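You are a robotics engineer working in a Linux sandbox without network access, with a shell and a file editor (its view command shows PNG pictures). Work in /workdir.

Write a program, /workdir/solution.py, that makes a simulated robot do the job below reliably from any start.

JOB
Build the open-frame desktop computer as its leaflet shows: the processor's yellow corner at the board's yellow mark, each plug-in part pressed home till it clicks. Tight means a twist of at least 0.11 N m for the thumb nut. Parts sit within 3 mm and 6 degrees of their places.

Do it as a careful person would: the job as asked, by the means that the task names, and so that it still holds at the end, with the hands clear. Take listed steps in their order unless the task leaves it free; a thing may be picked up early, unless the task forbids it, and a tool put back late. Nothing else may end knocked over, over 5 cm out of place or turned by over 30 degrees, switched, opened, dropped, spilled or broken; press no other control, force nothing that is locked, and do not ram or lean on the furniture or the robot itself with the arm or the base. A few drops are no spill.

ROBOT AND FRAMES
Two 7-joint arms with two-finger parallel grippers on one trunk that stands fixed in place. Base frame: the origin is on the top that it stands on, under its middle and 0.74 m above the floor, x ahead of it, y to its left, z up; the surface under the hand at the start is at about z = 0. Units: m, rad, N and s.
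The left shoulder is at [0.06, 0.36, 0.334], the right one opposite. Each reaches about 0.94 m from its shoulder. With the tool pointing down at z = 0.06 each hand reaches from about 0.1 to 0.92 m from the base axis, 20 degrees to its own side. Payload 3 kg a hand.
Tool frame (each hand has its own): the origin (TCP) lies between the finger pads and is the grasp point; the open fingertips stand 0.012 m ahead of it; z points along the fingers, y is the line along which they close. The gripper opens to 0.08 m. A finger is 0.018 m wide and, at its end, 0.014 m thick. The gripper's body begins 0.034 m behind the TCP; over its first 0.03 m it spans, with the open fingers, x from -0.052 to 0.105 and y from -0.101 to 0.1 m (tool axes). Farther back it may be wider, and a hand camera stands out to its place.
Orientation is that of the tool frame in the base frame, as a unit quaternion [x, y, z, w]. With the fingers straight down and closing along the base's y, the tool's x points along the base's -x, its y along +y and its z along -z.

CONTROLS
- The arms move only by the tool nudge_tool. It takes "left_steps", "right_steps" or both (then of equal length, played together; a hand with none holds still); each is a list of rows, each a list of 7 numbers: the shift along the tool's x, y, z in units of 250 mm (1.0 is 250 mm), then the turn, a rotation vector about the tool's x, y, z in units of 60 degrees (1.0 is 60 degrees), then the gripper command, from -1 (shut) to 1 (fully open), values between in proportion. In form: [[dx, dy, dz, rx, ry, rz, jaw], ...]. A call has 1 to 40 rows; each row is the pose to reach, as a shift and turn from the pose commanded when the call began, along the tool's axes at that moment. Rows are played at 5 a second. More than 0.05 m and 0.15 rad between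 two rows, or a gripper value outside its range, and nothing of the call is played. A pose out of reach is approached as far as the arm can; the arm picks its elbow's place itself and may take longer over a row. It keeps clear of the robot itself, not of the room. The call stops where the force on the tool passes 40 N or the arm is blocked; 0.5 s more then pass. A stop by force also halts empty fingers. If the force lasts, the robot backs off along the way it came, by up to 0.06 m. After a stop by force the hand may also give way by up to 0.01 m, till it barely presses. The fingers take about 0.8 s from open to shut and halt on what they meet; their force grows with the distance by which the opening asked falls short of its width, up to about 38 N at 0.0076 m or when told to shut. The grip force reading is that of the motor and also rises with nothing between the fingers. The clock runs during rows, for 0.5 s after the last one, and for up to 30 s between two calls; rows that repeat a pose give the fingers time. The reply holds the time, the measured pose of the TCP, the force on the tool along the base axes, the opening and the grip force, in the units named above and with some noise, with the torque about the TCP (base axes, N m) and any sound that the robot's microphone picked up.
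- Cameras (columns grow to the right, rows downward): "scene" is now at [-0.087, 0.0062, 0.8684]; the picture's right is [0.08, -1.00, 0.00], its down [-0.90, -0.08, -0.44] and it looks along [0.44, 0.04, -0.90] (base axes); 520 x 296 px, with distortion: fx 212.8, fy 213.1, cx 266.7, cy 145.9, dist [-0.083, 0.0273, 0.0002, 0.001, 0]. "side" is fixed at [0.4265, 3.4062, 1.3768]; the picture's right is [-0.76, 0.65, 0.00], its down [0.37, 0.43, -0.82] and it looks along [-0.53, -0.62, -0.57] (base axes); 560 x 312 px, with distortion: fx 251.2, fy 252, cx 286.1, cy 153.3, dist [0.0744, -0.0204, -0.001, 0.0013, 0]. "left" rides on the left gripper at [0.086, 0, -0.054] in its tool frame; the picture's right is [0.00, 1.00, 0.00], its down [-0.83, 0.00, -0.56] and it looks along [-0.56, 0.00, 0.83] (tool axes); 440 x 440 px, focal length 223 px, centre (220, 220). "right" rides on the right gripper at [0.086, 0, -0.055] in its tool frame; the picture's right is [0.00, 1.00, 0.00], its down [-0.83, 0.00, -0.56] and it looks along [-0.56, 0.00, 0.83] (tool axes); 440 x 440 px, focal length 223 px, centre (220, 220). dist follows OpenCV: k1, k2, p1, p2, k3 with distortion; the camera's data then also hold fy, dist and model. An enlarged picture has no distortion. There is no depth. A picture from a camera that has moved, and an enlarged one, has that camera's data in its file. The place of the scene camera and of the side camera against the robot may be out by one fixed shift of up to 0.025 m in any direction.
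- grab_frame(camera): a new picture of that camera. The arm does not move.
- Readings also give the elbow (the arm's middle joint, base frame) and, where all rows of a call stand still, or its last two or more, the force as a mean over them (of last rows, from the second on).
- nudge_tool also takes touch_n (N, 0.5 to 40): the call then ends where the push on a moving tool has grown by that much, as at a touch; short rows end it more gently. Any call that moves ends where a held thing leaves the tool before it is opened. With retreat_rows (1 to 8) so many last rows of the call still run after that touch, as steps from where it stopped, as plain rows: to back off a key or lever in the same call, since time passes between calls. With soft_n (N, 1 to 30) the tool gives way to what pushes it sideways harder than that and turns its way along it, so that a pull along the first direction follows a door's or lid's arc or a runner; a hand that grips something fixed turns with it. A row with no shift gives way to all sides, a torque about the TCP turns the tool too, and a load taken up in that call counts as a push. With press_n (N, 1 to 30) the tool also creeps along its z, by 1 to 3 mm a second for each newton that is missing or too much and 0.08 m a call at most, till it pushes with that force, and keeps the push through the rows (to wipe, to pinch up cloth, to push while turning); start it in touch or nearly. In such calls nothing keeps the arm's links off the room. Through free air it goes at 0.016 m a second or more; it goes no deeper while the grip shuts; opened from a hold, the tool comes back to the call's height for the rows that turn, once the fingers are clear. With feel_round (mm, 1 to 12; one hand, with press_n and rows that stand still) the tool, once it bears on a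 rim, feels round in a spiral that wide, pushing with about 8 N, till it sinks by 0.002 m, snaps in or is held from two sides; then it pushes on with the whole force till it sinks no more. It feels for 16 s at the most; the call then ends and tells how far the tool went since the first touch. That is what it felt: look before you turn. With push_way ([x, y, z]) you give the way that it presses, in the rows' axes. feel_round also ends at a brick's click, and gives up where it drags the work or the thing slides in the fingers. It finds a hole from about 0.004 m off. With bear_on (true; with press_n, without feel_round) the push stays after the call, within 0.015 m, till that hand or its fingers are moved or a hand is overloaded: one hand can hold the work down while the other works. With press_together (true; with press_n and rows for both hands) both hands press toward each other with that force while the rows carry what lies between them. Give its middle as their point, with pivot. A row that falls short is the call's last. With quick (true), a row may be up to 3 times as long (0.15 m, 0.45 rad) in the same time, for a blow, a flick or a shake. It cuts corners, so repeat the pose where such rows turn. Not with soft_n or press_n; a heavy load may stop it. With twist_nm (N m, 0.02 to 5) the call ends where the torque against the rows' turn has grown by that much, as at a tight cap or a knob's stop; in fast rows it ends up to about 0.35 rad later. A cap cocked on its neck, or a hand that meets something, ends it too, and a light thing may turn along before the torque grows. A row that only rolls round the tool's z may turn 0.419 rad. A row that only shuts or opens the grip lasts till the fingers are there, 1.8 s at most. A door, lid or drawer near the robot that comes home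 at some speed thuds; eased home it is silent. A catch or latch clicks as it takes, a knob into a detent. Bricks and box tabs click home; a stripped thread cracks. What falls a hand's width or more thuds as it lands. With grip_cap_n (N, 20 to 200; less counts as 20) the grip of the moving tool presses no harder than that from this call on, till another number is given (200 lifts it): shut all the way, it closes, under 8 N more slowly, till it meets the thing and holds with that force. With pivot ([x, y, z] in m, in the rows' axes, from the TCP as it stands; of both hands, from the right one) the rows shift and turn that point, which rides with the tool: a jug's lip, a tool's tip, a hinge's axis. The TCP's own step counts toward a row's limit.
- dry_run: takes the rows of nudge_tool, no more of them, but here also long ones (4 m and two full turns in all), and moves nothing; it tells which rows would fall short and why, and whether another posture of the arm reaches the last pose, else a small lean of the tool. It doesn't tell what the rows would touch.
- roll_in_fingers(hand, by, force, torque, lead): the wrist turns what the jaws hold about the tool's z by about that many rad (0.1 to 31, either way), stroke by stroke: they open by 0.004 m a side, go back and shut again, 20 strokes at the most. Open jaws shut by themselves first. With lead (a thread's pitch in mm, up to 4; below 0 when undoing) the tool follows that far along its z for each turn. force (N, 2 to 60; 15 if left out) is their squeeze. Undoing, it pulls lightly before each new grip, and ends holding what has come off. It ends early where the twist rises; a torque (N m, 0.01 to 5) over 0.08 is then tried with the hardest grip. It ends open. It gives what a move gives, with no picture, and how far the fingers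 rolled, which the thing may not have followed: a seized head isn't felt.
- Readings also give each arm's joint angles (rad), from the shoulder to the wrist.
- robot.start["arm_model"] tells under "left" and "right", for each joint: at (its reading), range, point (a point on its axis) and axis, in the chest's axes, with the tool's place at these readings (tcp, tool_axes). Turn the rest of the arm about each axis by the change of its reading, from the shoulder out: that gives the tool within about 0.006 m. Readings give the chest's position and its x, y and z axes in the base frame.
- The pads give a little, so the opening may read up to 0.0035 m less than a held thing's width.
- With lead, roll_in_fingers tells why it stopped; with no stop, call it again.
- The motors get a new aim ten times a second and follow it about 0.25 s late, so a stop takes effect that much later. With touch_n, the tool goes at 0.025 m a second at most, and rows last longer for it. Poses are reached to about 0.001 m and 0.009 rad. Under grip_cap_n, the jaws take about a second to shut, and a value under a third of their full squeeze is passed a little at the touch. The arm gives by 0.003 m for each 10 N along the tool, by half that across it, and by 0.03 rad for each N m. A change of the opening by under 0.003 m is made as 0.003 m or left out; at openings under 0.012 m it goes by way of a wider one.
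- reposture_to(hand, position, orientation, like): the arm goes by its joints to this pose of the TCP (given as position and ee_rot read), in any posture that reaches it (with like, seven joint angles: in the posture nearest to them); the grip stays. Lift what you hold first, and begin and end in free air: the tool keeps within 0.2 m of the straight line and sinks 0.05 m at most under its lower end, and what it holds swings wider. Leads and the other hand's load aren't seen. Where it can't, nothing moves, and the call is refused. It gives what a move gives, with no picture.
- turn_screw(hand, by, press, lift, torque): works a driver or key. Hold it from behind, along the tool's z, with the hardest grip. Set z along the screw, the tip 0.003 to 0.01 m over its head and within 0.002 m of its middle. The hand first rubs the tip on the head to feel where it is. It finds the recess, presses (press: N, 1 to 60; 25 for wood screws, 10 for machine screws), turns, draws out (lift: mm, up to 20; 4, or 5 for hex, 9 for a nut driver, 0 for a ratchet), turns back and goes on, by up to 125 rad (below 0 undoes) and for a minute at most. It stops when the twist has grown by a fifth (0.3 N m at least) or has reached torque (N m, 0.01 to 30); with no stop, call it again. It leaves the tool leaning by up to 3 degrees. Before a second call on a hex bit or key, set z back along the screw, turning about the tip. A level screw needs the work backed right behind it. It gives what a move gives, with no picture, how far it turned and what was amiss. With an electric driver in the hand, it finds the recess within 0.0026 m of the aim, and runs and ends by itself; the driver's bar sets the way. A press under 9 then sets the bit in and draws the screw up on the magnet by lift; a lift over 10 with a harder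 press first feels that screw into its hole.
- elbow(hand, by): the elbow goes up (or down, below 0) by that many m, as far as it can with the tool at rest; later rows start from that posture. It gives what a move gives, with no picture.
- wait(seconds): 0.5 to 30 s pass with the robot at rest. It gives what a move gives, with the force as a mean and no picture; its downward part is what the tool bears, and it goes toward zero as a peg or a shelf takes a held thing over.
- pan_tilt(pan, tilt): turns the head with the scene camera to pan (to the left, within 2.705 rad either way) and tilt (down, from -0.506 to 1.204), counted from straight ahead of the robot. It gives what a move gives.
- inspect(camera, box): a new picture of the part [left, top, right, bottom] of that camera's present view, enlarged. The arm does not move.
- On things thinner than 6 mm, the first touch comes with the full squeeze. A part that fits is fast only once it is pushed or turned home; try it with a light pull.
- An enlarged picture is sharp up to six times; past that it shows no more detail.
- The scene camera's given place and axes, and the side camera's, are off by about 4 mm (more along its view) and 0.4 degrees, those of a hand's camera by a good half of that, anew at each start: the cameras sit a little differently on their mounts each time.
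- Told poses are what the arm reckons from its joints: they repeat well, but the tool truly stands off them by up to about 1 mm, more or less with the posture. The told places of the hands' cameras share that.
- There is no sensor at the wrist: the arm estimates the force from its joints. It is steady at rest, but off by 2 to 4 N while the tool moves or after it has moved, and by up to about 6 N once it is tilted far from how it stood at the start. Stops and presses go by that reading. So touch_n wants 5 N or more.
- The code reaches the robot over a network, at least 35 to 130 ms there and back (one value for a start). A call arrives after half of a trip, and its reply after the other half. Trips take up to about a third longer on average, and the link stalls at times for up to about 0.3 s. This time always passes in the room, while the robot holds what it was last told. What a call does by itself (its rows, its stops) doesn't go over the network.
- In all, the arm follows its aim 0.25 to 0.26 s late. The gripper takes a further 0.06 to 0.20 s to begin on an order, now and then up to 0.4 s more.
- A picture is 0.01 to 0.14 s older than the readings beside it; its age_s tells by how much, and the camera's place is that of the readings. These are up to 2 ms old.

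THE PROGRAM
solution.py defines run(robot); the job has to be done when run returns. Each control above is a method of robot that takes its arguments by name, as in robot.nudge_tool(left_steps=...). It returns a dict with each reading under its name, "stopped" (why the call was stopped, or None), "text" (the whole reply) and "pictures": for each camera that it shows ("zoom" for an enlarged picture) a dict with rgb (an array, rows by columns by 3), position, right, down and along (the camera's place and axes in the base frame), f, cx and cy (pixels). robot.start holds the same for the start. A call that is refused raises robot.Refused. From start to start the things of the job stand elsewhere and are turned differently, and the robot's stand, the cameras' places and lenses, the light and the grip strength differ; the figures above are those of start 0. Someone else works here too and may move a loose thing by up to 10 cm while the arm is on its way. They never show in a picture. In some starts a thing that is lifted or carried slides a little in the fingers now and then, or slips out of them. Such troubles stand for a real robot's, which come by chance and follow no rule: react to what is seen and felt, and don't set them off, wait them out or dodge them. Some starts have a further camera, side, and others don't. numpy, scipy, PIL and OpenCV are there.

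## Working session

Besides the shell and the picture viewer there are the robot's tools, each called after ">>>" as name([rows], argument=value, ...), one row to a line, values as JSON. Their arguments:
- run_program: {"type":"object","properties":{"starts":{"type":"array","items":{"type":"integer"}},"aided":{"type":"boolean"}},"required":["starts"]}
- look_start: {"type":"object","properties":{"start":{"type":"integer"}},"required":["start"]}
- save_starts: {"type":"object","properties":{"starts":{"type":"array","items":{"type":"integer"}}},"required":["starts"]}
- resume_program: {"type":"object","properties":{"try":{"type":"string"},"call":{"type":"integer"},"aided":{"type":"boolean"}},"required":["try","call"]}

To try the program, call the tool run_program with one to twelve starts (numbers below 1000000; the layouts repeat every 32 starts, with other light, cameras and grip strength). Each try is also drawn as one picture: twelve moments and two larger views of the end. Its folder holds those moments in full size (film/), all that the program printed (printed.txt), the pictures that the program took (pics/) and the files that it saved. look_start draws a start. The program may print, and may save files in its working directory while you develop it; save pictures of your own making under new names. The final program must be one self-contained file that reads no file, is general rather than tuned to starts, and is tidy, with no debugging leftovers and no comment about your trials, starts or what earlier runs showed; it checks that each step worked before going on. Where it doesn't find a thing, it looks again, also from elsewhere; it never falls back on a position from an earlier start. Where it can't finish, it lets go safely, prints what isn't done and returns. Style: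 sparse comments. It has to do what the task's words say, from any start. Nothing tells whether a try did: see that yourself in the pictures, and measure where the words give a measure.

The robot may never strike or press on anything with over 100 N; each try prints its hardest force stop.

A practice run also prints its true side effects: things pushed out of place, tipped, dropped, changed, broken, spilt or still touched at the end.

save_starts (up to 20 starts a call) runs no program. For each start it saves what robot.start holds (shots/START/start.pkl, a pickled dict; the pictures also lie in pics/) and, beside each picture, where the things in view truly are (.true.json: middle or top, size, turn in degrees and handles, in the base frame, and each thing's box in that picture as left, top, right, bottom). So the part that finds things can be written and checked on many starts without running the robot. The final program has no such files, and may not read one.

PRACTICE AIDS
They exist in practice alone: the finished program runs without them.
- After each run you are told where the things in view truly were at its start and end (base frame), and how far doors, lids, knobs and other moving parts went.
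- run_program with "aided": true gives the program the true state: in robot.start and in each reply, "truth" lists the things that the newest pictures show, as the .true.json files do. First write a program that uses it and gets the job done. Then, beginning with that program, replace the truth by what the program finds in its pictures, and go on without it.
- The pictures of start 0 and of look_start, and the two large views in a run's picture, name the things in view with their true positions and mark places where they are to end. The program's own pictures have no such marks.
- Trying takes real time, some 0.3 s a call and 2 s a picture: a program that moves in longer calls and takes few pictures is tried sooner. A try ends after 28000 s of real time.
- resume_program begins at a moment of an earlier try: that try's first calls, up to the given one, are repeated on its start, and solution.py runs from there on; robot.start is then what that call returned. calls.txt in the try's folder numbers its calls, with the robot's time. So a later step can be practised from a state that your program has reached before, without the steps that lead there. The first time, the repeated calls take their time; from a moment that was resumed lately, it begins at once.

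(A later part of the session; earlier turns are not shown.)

```bash
cd /workdir && for f in runs/04[1256]_start*/log.txt; do grep -B1 '^sits' $f | grep -v '^--' | paste - - | awk -v f=${f:5:12} '{n=($2=="memory")?$4:$3; print $2, n, $NF, f}'; done | sort | awk '{printf "%s%s", ($1!=p?"\n"$1": ":""), $2" "$3" | "; p=$1}' | sed -E 's/,-?[0-9.]+,-?[0-9.]+,(-?[0-9.]+) \|/ rz\1 |/g'; echo; sed -n '/checkpoint 5 /,$p' runs/046_start79/log.txt | grep -v -E 'REFUSED|option|^push |^regard|^base|pinches|^room|side look|  base|meetings' | cut -c1-150 | head -70
```

```text
drive: 0.4 -2.2,0.2,-0.3 rz-0.4 | 0.59 1.1,-0.1,-0.4 rz0.2 | 0.62 -0.5,-0.1,1.4 rz-0.3 | 0.65 -0.2,0.0,-0.2 rz-0.1 | 0.67 -0.7,0.2,1.2 rz-0.1 | 0.67 -1.5,0.0,-0.9 rz0.1 | 0.67 0.9,0.0,-0.1 rz-0.6 | 0.68 0.6,0.3,-1.0 rz0.1 | 0.69 1.6,-0.2,-1.1 rz-0.2 | 0.71 -0.9,-0.0,1.8 rz0.3 | 0.72 -1.2,-0.3,1.6 rz0.0 | 0.72 0.4,0.0,-0.5 rz-0.3 | 0.74 -0.7,0.1,1.1 rz0.2 | 0.75 -0.4,-0.2,1.5 rz-0.2 | 0.75 -0.6,0.1,1.5 rz-0.1 | 0.75 -1.3,-0.4,2.3 rz-0.1 | 0.75 0.3,-0.1,-1.0 rz0.1 | 0.76 -0.8,0.1,2.0 rz0.4 | 0.76 -0.9,-0.2,1.9 rz0.2 | 0.78 0.3,0.2,-0.4 rz-0.2 | 0.79 -0.8,0.0,1.9 rz0.0 | 0.79 -0.9,-0.3,2.1 rz-0.0 | 0.79 0.3,0.3,-0.9 rz-0.1 | 0.8 -0.7,-0.4,2.0 rz0.1 | 0.81 -0.8,-0.5,2.1 rz-0.0 | 0.81 -0.8,0.0,2.0 rz0.0 | 0.81 -0.9,0.3,1.6 rz0.0 | 0.86 -0.3,0.0,-0.4 rz-0.4 | 
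memory: 0.73 0.3,2.2,1.4 rz0.3 | 0.74 1.4,2.3,-3.1 rz0.0 | 0.75 -0.0,-0.3,1.7 rz0.2 | 0.75 0.1,-0.1,0.9 rz0.2 | 0.76 -0.1,-0.3,1.7 rz0.3 | 0.76 0.7,0.8,1.1 rz0.2 | 0.76 1.1,1.9,-2.0 rz0.1 | 0.77 0.1,1.7,-2.6 rz0.1 | 0.77 0.4,0.6,0.2 rz0.3 | 0.77 0.4,1.7,-2.4 rz0.4 | 0.77 1.1,0.1,1.7 rz-0.1 | 0.78 0.9,-0.3,1.5 rz0.2 | 0.79 0.2,0.8,-0.1 rz0.2 | 0.79 0.2,3.5,-3.2 rz0.4 | 0.79 0.3,0.8,-0.3 rz0.2 | 0.79 0.8,1.2,-0.7 rz-0.1 | 0.79 0.8,2.5,-2.9 rz0.1 | 0.79 1.0,-0.2,1.5 rz0.2 | 0.8 0.3,-0.1,0.8 rz0.2 | 0.8 0.4,0.6,0.8 rz0.5 | 0.8 0.5,1.5,-3.0 rz0.2 | 0.8 0.8,-0.8,1.7 rz-0.2 | 0.8 0.8,0.1,1.9 rz0.1 | 0.8 0.9,1.6,-3.2 rz0.1 | 0.81 0.4,-0.1,1.3 rz0.7 | 0.81 0.7,0.2,0.7 rz0.1 | 0.81 0.7,2.2,-2.7 rz-0.2 | 0.81 0.8,1.9,-1.9 rz0.0 | 0.81 1.2,-0.1,1.1 rz0.2 | 0.82 -0.1,-0.1,-1.7 rz0.0 | 0.82 0.3,1.0,-1.6 rz0.2 | 0.82 0.8,1.5,-1.7 rz0.2 | 0.82 0.8,1.9,-2.8 rz0.0 | 0.82 0.9,0.2,0.9 rz-0.1 | 0.82 1.0,0.2,1.2 rz-0.0 | 0.82 1.0,2.2,-3.1 rz0.1 | 0.82 1.1,-0.3,1.5 rz0.1 | 0.82 1.1,2.1,-1.6 rz0.1 | 0.83 0.0,2.3,-2.9 rz0.2 | 0.83 1.0,1.7,-1.3 rz-0.1 | 0.83 1.1,-0.1,1.4 rz0.3 | 0.83 1.2,-0.1,-1.5 rz0.1 | 0.83 1.2,0.5,0.0 rz0.0 | 0.89 0.9,-0.8,-1.4 rz-0.1 | 
processor: 0.63 -0.1,-0.1,0.4 rz0.0 | 0.69 -0.0,-0.3,0.2 rz0.1 | 0.69 -0.2,-0.4,-0.7 rz0.3 | 0.7 -0.4,-0.1,-0.0 rz0.1 | 0.72 -0.5,-0.1,-0.3 rz0.3 | 0.73 -0.1,-0.3,-0.6 rz-0.1 | 0.73 -0.2,0.3,-1.0 rz-0.2 | 0.73 -0.4,-0.0,-0.7 rz0.1 | 0.74 -0.6,0.5,-0.6 rz0.1 | 0.75 -0.2,0.2,-0.8 rz-0.1 | 0.75 -0.3,-0.2,0.3 rz0.3 | 0.76 -0.3,-0.1,-0.1 rz0.3 | 0.76 -0.3,-0.2,-0.7 rz-0.3 | 0.76 0.1,-0.2,0.4 rz-0.2 | 0.77 -0.0,-0.0,1.0 rz0.1 | 0.77 0.1,-0.1,1.1 rz0.0 | 0.78 -0.3,-0.1,-0.7 rz0.3 | 0.79 -0.1,-0.1,0.7 rz-0.1 | 0.79 0.2,-0.2,0.4 rz-0.1 | 0.8 0.0,0.1,0.9 rz-0.1 | 0.81 -0.3,0.1,-0.6 rz-0.0 | 
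== checkpoint 5 call 1207 t 2057.5 real 1566
plan memory module 9.79 left grip 0.0,0.0,42.4,180.0,0.0,-90.0 depth 3.3 open 22.0 363.1,-214.2,51.5,180.0,0.0,177.8 None
locate memory module 0.7 0.3 361.4,-214.1,8.4,0.2,0.0,-92.2 moved -1.7,0.0,-0.7,0.0,-0.2,-0.0
locate memory module 0.59 0.3 360.9,-213.9,9.2,0.0,0.0,-92.5 moved -0.5,0.2,0.8,0.0,0.2,-0.3
width 4.8 for 6.0 N 38.9 0.3,0.0,-0.3
  part 0.47 1.7,-0.0,-1.1,-0.8
rise 1.9 depth 4.0
lowered 0 0 -0.2,-0.1,4.1 5.0
#1246 nudge_tool {'touch_n': 7} z 76.9 F -0.8,0.0,0.7 Mz 0.17 w 4.8 stopped in row 4 (left hand): TOUCH (on line)
lowered 1.3 0 -0.4,-1.0,3.5 0.3
#1249 nudge_tool {'touch_n': 7} z 78.6 F 0.1,2.2,-0.3 Mz 0.11 w 4.7 stopped in row 4 (left hand): TOUCH (on line)
lowered -1.3 0 -0.3,1.5,5.2 0.0
lowered 0 1.2 -1.2,0.5,4.2 5.5
#1255 nudge_tool {'touch_n': 7} z 77.4 F -1.0,2.9,0.7 Mz 0.2 w 4.8 stopped in row 4 (left hand): TOUCH (on line)
lowered 0 -1.2 0.5,0.2,4.0 1.7
lowered 2.6 0 -0.6,-1.8,4.1 4.2
#1261 nudge_tool {'touch_n': 7} z 77.3 F -0.8,0.7,0.0 Mz 0.14 w 4.8 stopped in row 4 (left hand): TOUCH (on line)
lowered -2.6 0 -0.4,2.9,3.9 0.3
  part 0.51 -0.1,-0.0,-0.3,-1.6
rise 3.8 depth 5.5
lowered 0 0 -0.2,0.2,3.5 -0.5
locate memory module 0.83 0.29 251.3,37.8,28.3,-0.5,-0.0,173.8 moved -0.3,-2.4,-2.9,0.5,-0.0,0.2
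sits 0.0,2.3,-2.9,-0.5,-0.0,0.2
excess inf 13 rough 9.54
plan memory module 9.54 right grip 3.6,-38.7,41.4,-155.0,7.4,83.4 depth 11.35 open 17.21 251.8,76.3,70.0,-155.0,7.9,-102.9 None
locate memory module 0.71 0.67 253.1,40.7,28.4,-0.4,0.1,173.7 moved 1.8,2.9,0.1,-0.1,-0.1,-0.0
locate memory module 0.72 0.57 251.8,39.4,31.5,0.2,0.2,173.7 moved -1.3,-1.0,3.1,-0.6,-0.0,-0.0
width 7.6 for 8.21 N 39.0 0.8,1.7,-1.2
#1312 nudge_tool {'touch_n': 25} z 91.3 F -0.4,-0.1,-2.0 Mz -0.1 w 0.0 stopped in row 2 (right hand): the held thing left the tool; the commanded pose
LOST memory module 251.8,40.6,49.0,0.4,0.2,173.7
FOUND memory module 1.26 262.6,37.3,35.7,3.4,71.5,173.0 246.7,40.3,41.1
excess inf 5 rough 5.55
plan memory module 5.55 right grip -10.0,53.8,32.3,104.7,-7.9,85.9 depth 12.21 open 18.16 226.1,-10.4,56.4,176.0,0.3,-109.0 None
locate memory module 0.74 0.69 264.1,37.7,37.6,7.6,76.2,177.1 moved 1.1,0.5,0.5,-1.6,-4.6,0.0
locate memory module 0.64 0.75 264.0,37.8,37.5,4.9,75.4,174.4 moved 0.0,0.0,0.2,0.7,0.7,-0.0
width 0.0 for 9.16 N 28.3 -0.3,0.1,-1.0
LOST memory module 264.0,37.8,37.5,4.9,75.4,174.4
FOUND memory module 1.26 266.3,39.4,35.6,-0.2,73.3,175.1 250.1,40.7,40.5
excess inf 5 rough 6.8
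plan memory module 6.8 right grip -9.4,-48.8,35.6,107.0,16.6,97.5 depth 11.72 open 14.09 239.0,90.5,54.9,178.8,-2.1,-76.6 None
locate memory module 0.77 0.5 267.5,40.7,38.3,7.5,79.0,-177.7 moved 0.8,1.5,1.0,-2.0,-5.7,-0.2
locate memory module 0.69 0.49 267.4,39.8,38.8,4.7,80.2,179.7 moved -0.1,-0.9,0.1,0.5,-1.2,0.1
#1369 nudge_tool {'touch_n': 7} z 55.9 F -1.1,-0.4,1.3 Mz 0.21 w 14.0 stopped in row 8 (right hand): TOUCH (on line)
width 0.0 for 5.09 N 30.3 0.0,0.3,-3.7
LOST memory module 267.4,39.8,38.8,4.7,80.2,179.7
FOUND memory module 1.25 268.2,39.4,34.4,0.7,73.2,174.4 252.0,41.1,39.3
excess inf 5 rough 7.73
plan memory module 7.73 left grip -11.7,-9.6,36.4,-107.1,-10.5,-87.0 depth 8.95 open 12.12 238.0,52.4,56.1,180.0,0.0,94.7 None
locate memory module 0.75 0.62 269.7,37.6,33.3,9.1,78.4,-177.7 moved 1.1,-1.5,-2.6,-2.2,-5.1,-0.4
locate memory module 0.59 0.52 269.2,39.0,35.8,1.2,78.3,175.0 moved -0.5,1.1,2.6,1.6,0.0,0.5
#1396 nudge_tool {'touch_n': 7} z 58.0 F -1.6,1.0,0.7 Mz 0.12 w 11.7 stopped in row 7 (left hand): TOUCH (on line)
MISSED -0.1,-0.4,-3.5,-0.2,-0.0,0.2
excess inf 5 rough 7.63
plan memory module 7.63 left grip -10.0,49.6,32.6,-105.7,-0.6,-91.5 depth 12.07 open 16.19 234.2,-7.0,52.4,176.0,-1.4,84.1 None
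locate memory module 0.79 0.61 269.1,39.5,36.7,-2.4,78.2,171.5 moved -0.2,0.4,0.9,0.7,-0.0,-0.0
locate memory module 0.68 0.66 269.1,39.6,38.0,-4.4,78.3,169.5 moved 0.0,0.1,1.3,0.4,-0.1,0.0
#1408 nudge_tool {'touch_n': 7} z 56.0 F -1.2,1.8,2.6 Mz 0.13 w 15.7 stopped in row 8 (left hand): TOUCH (on line)
width 0.0 for 6.77 N 30.9 -0.6,-0.5,-4.1
LOST memory module 269.1,39.6,38.0,-4.4,78.3,169.5
FOUND memory module 1.26 268.2,38.7,34.4,0.3,73.8,174.1 251.9,40.4,39.1
excess inf 5 rough 10.31
plan memory module 10.31 right grip -11.3,33.9,34.2,114.3,-7.9,71.3 depth 12.15 open 19.86 235.0,8.2,54.8,-175.0,15.4,-109.5 None
locate memory module 0.59 0.6 268.6,38.4,37.7,1.7,77.9,175.1 moved 0.2,-0.1,2.2,-0.7,-4.0,-0.3
locate memory module 0.45 0.57 268.7,38.9,37.2,4.2,77.8,178.1 moved 0.1,0.4,-0.6,-0.5,0.1,0.6
#1437 nudge_tool {'touch_n': 7} z 57.1 F -1.3,0.3,0.0 Mz 0.06 w 20.0 stopped in row 9 (right hand): TOUCH (on line)
width 0.0 for 10.86 N 30.3 -1.1,0.8,-4.1
LOST memory module 268.7,38.9,37.2,4.2,77.8,178.1
FOUND memory module 1.28 268.2,40.0,34.3,-0.4,73.7,173.5 252.0,41.8,39.1
excess inf 5 rough 7.73
plan memory module 7.73 right grip -11.9,-23.4,36.7,108.4,13.2,95.9 depth 8.86 open 13.09 239.0,66.7,56.1,-178.8,-1.8,-81.8 None
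```

```bash
cd /workdir; wc -l dev/*.py; cat dev/p7_job.py
```

```text
    53 dev/arm1.py
     7 dev/ck.py
    10 dev/dbg.py
    67 dev/dev.py
    23 dev/e1.py
    18 dev/e2.py
     8 dev/ed.py
    35 dev/kin0.py
    36 dev/lib0.py
    13 dev/m1.py
    21 dev/m10.py
    26 dev/m11.py
    13 dev/m12.py
    12 dev/m2.py
    15 dev/m3.py
     9 dev/m4.py
    11 dev/m5.py
    31 dev/m6.py
    72 dev/m7.py
    34 dev/m8.py
    36 dev/m9.py
   132 dev/off.py
    82 dev/p0_base.py
   325 dev/p1_fit.py
   168 dev/p2_find.py
   146 dev/p2_parts.py
   161 dev/p2_stray.py
   210 dev/p3_arm.py
   288 dev/p4_hand.py
   270 dev/p5_bench.py
   288 dev/p6_grip.py
   776 dev/p7_job.py
    16 dev/plot.py
    25 dev/x.py
  3437 total
# ---------------------------------------------------------------- the job

# Where else to try, along and across the hand, when a part rests on the rim of its seat.
ASIDE = [(0, 0), (1.3, 0), (-1.3, 0), (0, 1.2), (0, -1.2), (2.6, 0), (-2.6, 0)]


def leaning(thing, angle, heading):
    """The thing's pose tipped by that angle, its lowest point staying level."""
    axis = pose(rz=heading)[:3, 1]
    T = pose(*thing.middle) @ twist(np.r_[0, 0, 0, angle * axis]) @ pose(*-thing.middle) @ thing.T
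    return shifted(T, z=thing.points[:, 2].min() - apply(T, thing.part.shape.points)[:, 2].min())


class Stroke:
    """One turn of the hand round a nut, from the roll `low` to `high`."""

    def __init__(self, board, tool, hold, low, high):
        self.board, self.low, self.high, self.span = board, low, high, high - low
        self.hold = hold  #dbg
        self.worth = min(self.span, 54) - max(0, 40 - self.span) - 1.5 * abs(hold[0]) - abs(hold[1]) / 1.5
        angles = np.linspace(low, high, int(self.span / (8.4 if any(hold) else 23.5)) + 2)
        self.on_board = [inv(board.T) @ tool @ pose(rz=angle) @ nut_hold(*hold) for angle in angles]

    @property
    def poses(self):
        return [self.board.T @ T for T in self.on_board]

    def turn(self, arm, sink=0.0, **options):
        """Grips, turns while it sinks by `sink`, lets go and turns back; tells whether the turn got to its end."""
        arm.move(shifted(self.poses[0], z=0.4 * sink))
        arm.open_to(0)
        heights = sink * np.linspace(0.4, -0.6, len(self.poses))
        arrived = arm.move(*[shifted(T, z=z) for T, z in zip(self.poses, heights)][1:], **options)
        arm.open_to(NUT_OPENING)
        arm.move(*(T for T in self.poses[-2::-1] if gap(T, self.poses[0])[1] <= gap(arm.aim, self.poses[0])[1]))
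        return arrived

    def repeat(self, arm, angle):
        """Turns by at least that angle, and tells by how much."""
        rows = [(T, 0) for T in self.poses + self.poses[-1:]]
        rows += [(T, NUT_OPENING) for T in self.poses[::-1] + self.poses[:1]]
        count = 40 // len(rows)
        calls = int(np.ceil(angle / (count * self.span)))
        for _ in range(calls):
            if not arm.play(rows * count):
                arm.open_to(NUT_OPENING)
                arm.move(self.poses[0])
        return calls * count * self.span


class Job:
    def __init__(self, robot):
        self.robot, self.bench, self.seats, self.undone = robot, Bench(robot), [], []
        self.at_hand, self.missing, self.fell, self.moves = None, None, False, 0

    def list_seats(self):
        frame, board = self.bench.frame, self.bench.board
        self.seats = [
            *(Seat(SPACER, frame, (x, y, 12), 26) for x, y in STUDS), Seat(BOARD, frame, (0, 0, 29), 12.2),
            *(Seat(NUT, board, (x, y, 0), 9.2) for x, y in STUDS),
            Seat(DRIVE, board, (-14, -47, 3), 4.3, 2.8), Seat(PROCESSOR, board, (-10, 12, 3), 2.9, 3.2),
            Seat(STICK, board, (4, 73, 2.5), 9.5), Seat(WIRELESS, board, (-36, 73, 1.5), 5.5),
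            Seat(SINK, board, (-10, 12, 7.3), 7), Seat(FAN, board, (-10, 12, 41.8), 5.6),
            Seat(MEMORY, board, (35, 4, 2), 5.4, 3.8), Seat(MEMORY, board, (56, 4, 2), 5.4, 3.8),
            Seat(BUTTON, board, (76, -46, 1.5), 7.5), Seat(POWER, board, (77, 4, 2), 10),
            Seat(CARD, board, (-11, -71, 2.5), 9)]

    def build(self):
        while self.seats:
            self.fill(self.seats[0])
            checkpoint(self, len(self.seats) - 1, self.seats.pop(0))  #dbg
            continue  #dbg
            del self.seats[0]

    def fill(self, seat):
        bench, troubles = self.bench, 0
        bench.refused, bench.barren, self.moves = [], [], 0
        if seat.part is PAD:
            self.at_hand = bench.all(PAD)[0]
            self.write_off(seat)
        for _ in range(14):
            try:
                self.recover()
                loose = [thing for thing in bench.all(seat.part) if not thing.fitted]
                self.at_hand = thing = min(loose, key=lambda t: gap(t.T, seat.T)[0]) if loose else bench.seek(seat.part)
                if self.fell_in(thing, seat) or self.set_in(self.take(thing, seat), seat):
                    return self.note_fitted(thing, seat)
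            except Lost:
                self.write_off(seat)
            except (Trouble, self.robot.Refused):
                log('TROUBLE', traceback.format_exc()[-300:].split('\n')[-2])  #dbg
                troubles += 1
                if troubles > 2:
                    raise
                bench.refused = []
                if not any(arm.held for arm in bench.arms):
                    self.write_off(seat)
        raise Trouble(f'the {seat.part.name} would not go in')

    def write_off(self, seat):
        """Forgets where the part at hand is, and notes where to look for it."""
        lost = self.at_hand
        if lost in self.bench.things and not lost.fitted:
            log('LOST', lost.part.name, show(lost.T))  #dbg
            self.bench.things.remove(lost)
            hints, self.fell = [lost.T], isinstance(lost.on, Arm)
            if self.fell:
                print(f'The {lost.part.name} slipped out of the fingers; looking for it.')
                hints = [T for T in (lost.origin, seat.T) if norm((lost.T - T)[:2, 3]) < 12 and T[2, 3] > 6]
            elif lost.doubtful:
                self.bench.barren.append(lost.middle)
            self.missing = lost.part, lost.middle, hints

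    def recover(self):
        for arm in self.bench.arms:
            if arm.held:
                self.put_down(arm)
        if self.missing:
            for arm in self.bench.arms:
                arm.rise()
            found, self.missing = self.bench.seek(*self.missing), None
            if self.fell and found.part.radius > 35:
                self.mind_block(found)

    def mind_block(self, fallen):
        """A part that fell near the processor's block may have knocked it away; that is seen to at the end."""
        for pad in self.bench.all(PAD):
            if gap(pad.T, fallen.T)[0] < fallen.part.radius + 100 and self.seats[-1].part is not PAD:
                self.seats.append(Seat(PAD, self.bench.footing, (*pad.T[:2, 3], 0, 0, 0, yaw_of(pad.T)), 0))

    def note_fitted(self, thing, seat):
        thing.put(seat.T, seat.base)
        thing.fitted = True
        if seat.part is BOARD:
            thing.put(thing.T, None)
            self.bench.board = thing
            self.bench.frame.put(self.bench.frame.T, thing)
            for other in self.seats:
                if other.base.part is BOARD:
                    other.base = thing

    def fell_in(self, thing, seat):
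        """A part that has dropped into its seat needs no more than a press."""
        clicks = self.bench.clicks
        if thing.part is PAD:
            thing.put(min((thing.T @ turn for turn in [pose(), *PAD.rivals]), key=lambda T: gap(T, seat.T)[1]), None)
            return near(thing.T, seat.T, 30, 20)
        if thing.part is SPACER and abs(thing.T[2, 2]) > 0.98:
            if norm(thing.middle - apply(seat.T, SPACER.shape.middle)) < 4:
                return True
        for T in equals(seat.part, seat.T) if thing.part is not NUT else ():
            off = untwist(inv(T) @ thing.T)
            if np.abs(off[:2]).max() < 1.6 and off[2] < seat.mouth - 0.8 and norm(off[3:]) < 4:
                seat.local = inv(seat.base.T) @ T
                thing.put(T, None)
                if seat.clicks:
                    self.press(thing)
                return self.bench.clicks > clicks or not seat.clicks
        return False

    # ---- looking closely

    def viewpoint(self, arm, tool, height):
        """Goes to a place above and beside the pose that is `height` short of the tool's."""
        self.bench.use(arm)
        q = arm.posture(tool, arm.space(hands=False), False)[1]
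        if q is None:
            return False
        space, options = arm.space(), []
        for k, (x, y) in enumerate([(-60, 0), (-35, 40), (-35, -40), (0, 50), (0, -50), (45, 0), (0, 0)]):
            free, above, angles = arm.lifted(tool @ pose(x, y, -height), q, space, 20, -tool[:3, 2])
            if not arm.chain.line(angles, tool @ pose(z=(inv(tool) @ above)[2, 3])):
                free = -np.inf
            options.append((min(free, 15) - k / 2, above, angles))
            if free > 14:
                break
        free, above, q = max(options, key=lambda option: option[0])
        return np.isfinite(free) and arm.go(above, q)

    def come_near(self, arm, goal):
        return arm.glide(goal @ pose(z=min(0.0, (inv(goal) @ arm.aim)[2, 3])), goal)

    def locate(self, thing, views, reach, leans=(), spins=1):
        """Corrects the pose of a part from pictures; it may have tipped by any of `leans`."""
        part, shape, middle = thing.part, thing.part.shape, thing.middle
        self.bench.dress(views, thing)
        spin = 0 if part.turns == 0 and abs(thing.T[2, 2]) > 0.9 else min(4.0, 150 / part.radius)
        axes, shifts = pose(*middle), grid((reach, reach, 1.5), 1.5)

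        def best(poses, loose):
            guesses = [turned(T, middle, rz=a) for T in poses for a in np.unique(spin * np.arange(-spins, spins + 1))]
            free = (3, 3, 3, 4, 4, spin) if loose else (3, 3, 1, 0.3, 0.3, spin)
            return search(shape, guesses, views, shifts, free, 'table', 1.5, axes, 3 + 3 * loose)

        askew = np.abs(thing.T[2, :3]).max() < 0.999 and (part.turns or abs(thing.T[2, 2]) > 0.04)
        fit = best([thing.T], askew)
        if leans and fit.score < 0.75:
            tipped = best([leaning(thing, angle, heading) for angle in leans for heading in range(0, 360, 45)], True)
            log('  tipped', tipped.score, show(tipped.T), 'plain', fit.score)  #dbg
            fit = tipped if tipped.score > fit.score + 0.1 else fit
        if part in (PROCESSOR, BUTTON) and thing.on is None:
            fits = [fit] + [search(shape, [fit.T @ turn], views, grid((3, 3, 0), 1.5),
                                   (3, 3, 1, 0.3, 0.3, 2), 'table', 1.5, axes)
                            for turn in part.rivals]
            log('  rivals', [(round(f.score, 2), round(off_colour(shape, f.T, views), 2)) for f in fits])  #dbg
            fit = max(fits,
                      key=lambda option: option.score - off_colour(shape, option.T, views) + 0.02 * (option is fit))
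        log('locate', part.name, fit.score, round(off_colour(shape, fit.T, views), 2), show(fit.T), 'moved', untwist(inv(axes) @ fit.T @ inv(thing.T) @ axes))  #dbg
        dump('loc', self.robot, views, shape, thing.T, fit.T)  #dbg
        if fit.score > 0.35:
            thing.put(fit.T, thing.on)
        return fit.score > 0.35

    def regard(self, arm):
        """Corrects the pose of the held part, which may have slid down or swung in the fingers."""
        thing = arm.held
        views = self.bench.dress([arm.frame_on(np.vstack([thing.points, thing.points + 6 * DOWN]), 5)], thing)
        shape, T, long = thing.part.shape, thing.T, thing.part.radius > 35
        tilt = min(0.5, (thing.part.radius / 60) ** 2)
        fit = refine(shape, T, views, (0.6, 0.4, 0.3, tilt, tilt, tilt), 'any', arm.T)
        down = unit(DOWN - DOWN @ arm.T[:3, 1] * arm.T[:3, 1])
        slides, lead = np.outer(np.arange(-1, max(1.0, self.depth(arm)), 0.5), down), 0.1
        small = range(-8, 9, 2) if long else [0], slides, (0.4, 0.4, 2, tilt, 2 if long else tilt, tilt)
        large = range(-42, 43, 3), grid((12, 0, 12), 1) @ arm.T[:3, :3].T, (2, 0.4, 2, tilt, 3, tilt)
        for swings, shifts, free in small, large:
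            guesses = [arm.T @ pose(ry=angle) @ thing.local for angle in swings]
            slid = search(shape, guesses, views, shifts, free, 'any', 1, arm.T, 6)
            log('regard', thing.part.name, fit.score, untwist(inv(arm.T) @ fit.T @ inv(thing.local))[[0, 1, 2, 4]], slid.score, untwist(inv(arm.T) @ slid.T @ inv(thing.local))[[0, 1, 2, 4]], 'SLID' * int(slid.score > fit.score + lead))  #dbg
            fit = slid if slid.score > fit.score + lead else fit
            if fit.score > 0.5:
                break
            lead = 0.25 if fit.score > 0.35 else 0.1
        dump('held', self.robot, views, shape, T, fit.T)  #dbg
        if fit.score < 0.28:
            self.put_down(arm)
        thing.put(fit.T, arm)

    def depth(self, arm):
        """How far the fingertips reach past the held part's near face."""
        part, local = arm.held.part, arm.held.local
        line = apply(inv(local), [(x, 0, z) for z in np.arange(-22, 12, 0.5) for x in (-7, 0, 7)])
        within = ((line > part.body[:, 0]) & (line < part.body[:, 1])).all(1)
        return 34 - within.argmax() // 3 * 0.5 if within.any() else 0.0

    # ---- taking

    def plan(self, thing, seat, attempt):
        """Direct, by way of the other hand, or first to a roomier place, whichever is easiest."""
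        planner = Planner(self.bench, thing)
        plan, least = planner.direct(seat), planner.least(seat, *self.bench.arms)
        if plan.cost > least + 8:
            plan = min(plan, planner.relayed(seat), key=lambda option: option.cost)
        excess = plan.cost - least - 5.5 * (plan.second is not None)
        allowed = 5 + 6 * self.moves + 8 * (thing.on is not None) - 3 * max(0, attempt - 2)
        if excess > allowed:
            rough = planner.rough()
            log('excess', excess, allowed, 'rough', rough.cost)  #dbg
            plan = rough if rough.cost + allowed - 3 < excess else plan
        return plan

    def take(self, thing, seat):
        self.at_hand = thing
        for attempt in range(9):
            plan = self.plan(thing, seat, attempt)
            if plan.arm is None:
                break
            arm, grip = plan.arm, plan.grip
            log('plan', thing.part.name, plan.cost, arm.side, 'grip', show(grip.T), 'depth', grip.depth, 'open', plan.opening, show(plan.tool), plan.second and show(plan.second.T))  #dbg
            thing.put(plan.tool @ inv(grip.T), thing.on)
            if self.grasp(arm, thing, grip, plan.opening):
                arm.move(shifted(arm.aim, z=30), touch_n=25)
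                arm.rise()
                if grip.rough:
                    self.moves += 1
                    self.put_down(arm)
                self.regard(arm)
< truncated lines 313-526 >
...nch.dress(views, base)

        def best(angles, reach, grain):
            guesses = [turned(base.T, place, rz=angle) for angle in angles]
            return search(base.part.shape, guesses, views, grid((reach, reach, 0), grain), (3, 3, 1, 0, 0, 1),
                          'table', grain, pose(*place))

        fit = best([0], 6, 1.5)
        wide = best(range(-8, 9, 2), 24, 2) if wary or base.part is BOARD else fit
        log('base', fit.score, (fit.T @ seat.local - seat.T)[:3, 3], show(fit.T)[[0, 1, 2, 5]], *(['wide', wide.score, (wide.T @ seat.local - seat.T)[:3, 3]] * int(wide.score > fit.score + 0.03)))  #dbg
        if wide.score > fit.score + 0.03:
            if base.part is FRAME and not near(fit.T @ seat.local, wide.T @ seat.local, 3, 2):
                return False
            fit = wide
        dump('base', self.robot, views, base.part.shape, base.T, fit.T)  #dbg
        if fit.score > 0.29:
            base.put(fit.T, base.on)
        return fit.score > 0.29

    def side_look(self, arm, seat):
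        """The other hand looks from the side how the held part stands over its seat."""
        other, thing, base, space, options = arm.other, arm.held, seat.base, arm.other.space(), []
        target = apply(seat.T, (0, 0, seat.mouth + 15))
        stances = (290, 170), (250, 130), (360, 220)
        for side, aside, (far, high) in itertools.product((90, -90), (0, -25, 25), stances):
            heading = yaw_of(arm.T) + side + aside
            tool = hand_down(*apply(pose(*target, rz=heading), (far - 86, 0, high - 54)), heading + 180, -8)
            cost, q = other.posture(tool, space, True, False)
            options.append((cost + abs(aside) / 25, tool, q))
        cost, tool, q = min(options, key=lambda option: option[0])
        log('side look', cost, show(tool))  #dbg
        if q is None or not other.go(tool, q):
            return
        other.open_to(80)
        views = self.bench.dress([other.frame_on(np.vstack([thing.points, target - (0, 0, 30)]), 30)], base)
        fit = search(base.part.shape, [base.T], views, grid((4, 4, 0), 1), (2, 2, 1, 0, 0, 0.5),
                     'table', 1, pose(*target))
        dump('sideb', self.robot, views, base.part.shape, base.T, fit.T)  #dbg
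        log('  base', fit.score, (fit.T @ seat.local - seat.T)[:3, 3])  #dbg
        if fit.score > 0.25:
            views[0].T = base.T @ inv(fit.T) @ views[0].T
            guesses = [arm.T @ pose(ry=angle) @ thing.local for angle in range(-6, 7, 2)]
            shifts, free = grid((5, 0, 5), 1) @ arm.T[:3, :3].T, (2, 0.05, 2, 0.05, 2, 0.05)
            fit = search(thing.part.shape, guesses, self.bench.dress(views, thing), shifts, free, 'any', 1, arm.T)
            dump('side', self.robot, views, thing.part.shape, thing.T, fit.T)  #dbg
            log('  part', fit.score, untwist(inv(arm.T) @ fit.T @ inv(thing.local))[[0, 1, 2, 4]])  #dbg
            if fit.score > 0.4:
                thing.put(fit.T, arm)

    def find_stud(self, arm, seat):
        tip = shifted(seat.T, z=seat.mouth - 9.2)
        views = self.bench.dress([arm.frame_on(apply(tip, STUD.shape.points), 8)], self.bench.frame)
        fit = search(STUD.shape, [tip], views, grid((2, 2, 0), 0.25), (1, 1, 0, 0, 0, 0), 'any', 0.25)
        log('stud', fit.score, (fit.T - tip)[:2, 3])  #dbg
        dump('stud', self.robot, views, STUD.shape, tip, fit.T)  #dbg
        if fit.score > 0.45:
            seat.local = seat.local @ inv(tip) @ fit.T
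        return fit.score > 0.45

    def tool_at(self, arm, seat, rise):
        return shifted(seat.T, z=rise) @ inv(arm.held.local)

    def height(self, arm, seat):
        return arm.held.T[2, 3] - seat.T[2, 3]

    def set_in(self, arm, seat):
        """Sets the held part in and lets it go; tells whether it is home."""
        thing, clicks = arm.held, self.bench.clicks
        if seat.part is PAD:
            self.lay(arm, seat.T @ arm.grip.T)
            self.put_down(arm)
        for attempt in range(4):
            rise = self.align(arm, seat, attempt > 0)
            if self.lower(arm, seat, rise, attempt > 1):
                break
        else:
            self.put_down(arm)
        if seat.part is NUT:
            return self.screw_down(arm, seat)
        self.ease(arm, 2.0 * seat.clicks)
        arm.open_to(loosened(arm.width + 1))
        thing.put(seat.T, seat.base)
        arm.move(shifted(arm.aim, z=30), step=8)
        arm.rise()
        if self.bench.clicks > clicks:
            return True
        if rise and not self.sits(arm, thing, seat):
            return False
        if seat.clicks:
            self.press(thing)
        return self.bench.clicks > clicks or not seat.clicks

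    def lower(self, arm, seat, rise, firm):
        """Lowers the held part to `rise` above its seat, or into it; feels about if it rests on the rim."""
        clicks, width = self.bench.clicks, arm.width
        arm.move(self.tool_at(arm, seat, seat.mouth + 8), step=8)
        for x, y in ASIDE:
            def at(height):
                return self.tool_at(arm, seat, height) @ pose(x, y)
            arm.move(at(seat.mouth + 3), step=4, touch_n=10)
            rest, level, hard = arm.force[2], arm.moment, False
            if not arm.balked:
                arm.move(at(rise or -3.5), step=2, touch_n=7)
            arm.check_hold(width - 2)
            if arm.balked and self.height(arm, seat) > seat.mouth - 2.5:
                self.bench.refused.append((arm, at(0)))
                break
            log('lowered', x, y, untwist(inv(seat.T) @ arm.held.T)[:3], arm.force[2] - rest)  #dbg
            if rise:
                if self.height(arm, seat) < rise + 1.2:
                    return True
            elif not seat.clicks:
                if self.height(arm, seat) < (6.8 if seat.part is NUT else 3.5):
                    return True
            else:
                inside = self.height(arm, seat) < seat.mouth - 2.5
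                self.push(arm, rest, 12, clicks, level)
                hard = firm or self.height(arm, seat) < seat.mouth - 2
                if hard:
                    self.push(arm, rest, 24 if inside else 32, clicks)
                log('pushed', untwist(inv(seat.T) @ arm.held.T)[:3])  #dbg
                if self.bench.clicks > clicks or inside and seat.part.radius > 38:
                    return True
            arm.move(at(seat.mouth + 4), step=4)
            if hard:
                break
        arm.move(self.tool_at(arm, seat, seat.mouth + 20), step=8)
        return False

    def push(self, arm, rest, most, clicks, level=None, floor=0.0):
        """Pushes down by steps till it clicks, the force is `most` over `rest` or the moment has left `level`."""
        for _ in range(20):
            log('push', arm.T[2, 3], arm.force[2] - rest, 0 if level is None else (arm.moment - level) @ arm.T[:3, 1])  #dbg
            lopsided = level is not None and abs((arm.moment - level) @ arm.T[:3, 1]) > 0.42
            ended = self.bench.clicks > clicks or arm.force[2] - rest > most or lopsided or arm.T[2, 3] < floor
            if ended or not arm.move(shifted(arm.aim, z=-1.5), step=1):
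                break

    def ease(self, arm, short=0.0):
        """Takes the push off the hand, all but `short` of the way that the arm has given."""
        arm.move(shifted(arm.aim, z=max(0.0, arm.T[2, 3] - arm.aim[2, 3] - short)))

    def sits(self, arm, thing, seat):
        """Looks from above whether a part that was let go lies within its seat."""
        arm.open_to(max(arm.jaw, 50))
        if not self.viewpoint(arm, arm.aim @ pose(z=(inv(arm.aim) @ thing.T)[2, 3] - thing.part.body[2, 1]), 30):
            return True
        views = [arm.frame_on(thing.points, 20)]
        self.find_seat(seat, views)
        if not self.locate(thing, views, 4.5):
            raise Lost
        off = untwist(inv(seat.T) @ thing.T)
        log('sits', off)  #dbg
        return np.abs(off[:2]).max() < 1.3 and abs(off[5]) < 3

    def press(self, thing):
        """Presses on the part's top with shut fingers."""
        planner = Planner(self.bench, thing)
        top = apply(thing.T, (0, 0, thing.part.body[2, 1] + 12))
        tools = [hand_down(*top, yaw_of(thing.T) + yaw) for yaw in range(0, 360, 90)]
        options = [(tightness(room_for(tool, 0, planner.things)), None, tool) for tool in tools]
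        (_, _, tool), arm = min(((planner.easiest(arm, options), arm) for arm in self.bench.arms),
                                key=lambda pair: pair[0][0] + 0.002 * gap(pair[1].T, thing.T)[0])
        if tool is not None and self.viewpoint(arm, tool, 25):
            arm.open_to(0)
            self.come_near(arm, shifted(tool, z=25))
            arm.move(shifted(tool, z=10), step=8)
            rest, clicks = arm.force[2], self.bench.clicks
            arm.move(shifted(tool, z=-3), step=2, touch_n=6)
            self.push(arm, rest, 33, clicks, floor=tool[2, 3] - 4)
            log('pressed', arm.T[2, 3] - tool[2, 3], self.bench.clicks - clicks)  #dbg
            arm.move(shifted(tool, z=25), step=8)
            arm.rise()

    # ---- the thumb nuts

    def strokes_for(self, arm, tool, nut):
        """The longest stroke, and where that is short, also those that begin first and end last. In a short stroke the
        fingers may slip on the nut's flats before it is tight."""
        planner, space, options = Planner(self.bench, nut), arm.space(), []
        least = min(0.0, space.clearance(arm.q, False)[0] - 3)

        def limit(way, lean):
            reached, q = 0, arm.q
            for angle in way * np.arange(15):
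                (q,), (solved,) = arm.chain.solve(tool @ pose(rz=angle) @ nut_hold(0, lean), [q], rounds=8)
                if not solved or space.clearance(q, False)[0] < least:
                    break
                reached = angle
            return reached

        for lean in 0, -12, 12, -20, 20:
            limits = limit(-4, lean), limit(4, lean)
            for aside, start in itertools.product((0, -2, 2, -3, 3, -4, 4), (0, -6, 6)):
                low, high = np.clip(start + planner.arc(tool @ pose(rz=start), (aside, lean)), *limits)
                if high - low >= 10 and abs(aside - lean / 12) <= 4:
                    options.append(Stroke(self.bench.board, tool, (aside, lean), low, high))
            best = max(options, key=lambda stroke: stroke.worth, default=Stroke(self.bench.board, tool, (0, 0), -5, 5))
            if best.span > 40:
                break
        log('arc', [(s.hold, s.low, s.span) for s in [best] + ([min(options, key=lambda s: s.low - s.worth / 99), max(options, key=lambda s: s.high + s.worth / 99)] if options else [])], limits, show(tool))  #dbg
        if best.span > 44 or not options:
            return [best]
        first = min(options, key=lambda stroke: stroke.low - stroke.worth / 99)
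        return [best, first, max(options, key=lambda stroke: stroke.high + stroke.worth / 99)]

    def screw_down(self, arm, seat):
        """Turns the nut by strokes until it resists and comes down no farther; tells whether its thread took.
        A nut that slides right down the stud is the wrong way up."""
        nut, squeeze = arm.held, arm.squeeze
        stroke, *others = self.strokes_for(arm, screwing(arm.aim, seat), nut)
        self.ease(arm)
        arm.open_to(NUT_OPENING)
        nut.put(shifted(seat.T, z=4.3), seat.base)
        arm.move(stroke.poses[0])
        first, down, turned_by = self.nut_height(arm, nut, seat), 0.0, 0.0
        if first < seat.T[2, 3] + 2:
            log('NUT UPSIDE DOWN', first - seat.T[2, 3])  #dbg
            nut.put(seat.T @ overturned(NUT), seat.base)
            turned_by = np.inf
        while down < 3.2 and turned_by < (3600 if down > 0.7 else 1200):
            if turned_by == 0 or down < 0.3 and turned_by > 400:
                for _ in range(int(200 / stroke.span) + 1):
                    stroke.turn(arm, 1.2)
            turned_by += stroke.repeat(arm, 150)
            down = first - self.nut_height(arm, nut, seat)
            log('strokes', turned_by, down)  #dbg
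        if down > 0.7 and not any(self.tighten(arm, nut, seat, stroke, squeeze, k > 0) for k in range(4)):
            self.undone.append('tightening a thumb nut')
        for other in 2 * others:
            other.turn(arm)
        log('nut end', first - self.nut_height(arm, nut, seat), first - seat.T[2, 3], 'N', squeeze, 't', self.robot.t)  #dbg
        arm.move(shifted(arm.aim, z=35), step=8)
        arm.rise()
        return down > 0.7

    def tighten(self, arm, nut, seat, stroke, squeeze, again):
        """Turns until the nut resists, then on with the fingers slipping; tells whether it stood fast meanwhile."""
        stops = []
        while len(stops) * stroke.span < 700 and sum(stops[-5:]) < 3:
            stops.append(not stroke.turn(arm, twist_nm=0.007 * squeeze))
        before = self.nut_height(arm, nut, seat)
        stroke.repeat(arm, 400)
        sunk = before - self.nut_height(arm, nut, seat)
        log('tighten', ''.join('.X'[s] for s in stops), sunk)  #dbg
        return abs(sunk) < 0.35 and (again or sum(stops[-5:]) >= 3)

    def nut_height(self, arm, nut, seat):
        """The frame may slide under the strokes, so the hand follows the nut, or the board if the nut shows badly."""
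        for again in False, True:
            views, upright = self.bench.dress([arm.frame_on(nut.points, 10)], nut), screwing(arm.T, seat)
            fit = search(NUT.shape, [nut.T], views, grid((0, 1, 5), 0.5) @ upright[:3, :3].T,
                         (0.1, 1, 2, 0, 0, 0), 'any', 0.5, upright)
            log('  nut seen', fit.score, (fit.T - nut.T)[:3, 3])  #dbg
            if fit.score > 0.55:
                seat.base.put(shifted(seat.base.T, *(fit.T - nut.T)[:2, 3] / 2), None)
            if fit.score > 0.55 or again:
                return fit.T[2, 3]
            local = inv(seat.T) @ arm.aim
            arm.move(shifted(arm.aim, z=30), step=8)
            self.find_seat(seat, [arm.frame_on(nut.points, 45)])
            arm.move(shifted(seat.T @ local, z=30), seat.T @ local, step=4, touch_n=7)

    def withdraw(self):
        for arm in self.bench.arms:
            if arm.held:
                with contextlib.suppress(Lost, Trouble, self.robot.Refused):
                    self.put_down(arm)
                if arm.held and arm.width < 0.7:
                    self.bench.things.remove(arm.held)
        for arm in self.bench.arms:
            with contextlib.suppress(Lost, Trouble, self.robot.Refused):
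                arm.park()


def run(robot):
    job = Job(robot)
    try:
        job.bench.overview()
        job.bench.survey()
        job.list_seats()
        job.build()
    except Exception as trouble:
        print(f'Stopped: {trouble}.')
        job.undone += [f'placing the {seat.part.name}' for seat in job.seats] or ['every step']
    job.withdraw()
    print(f'Not done: {", ".join(job.undone)}.' if job.undone else 'The computer is built.')
```

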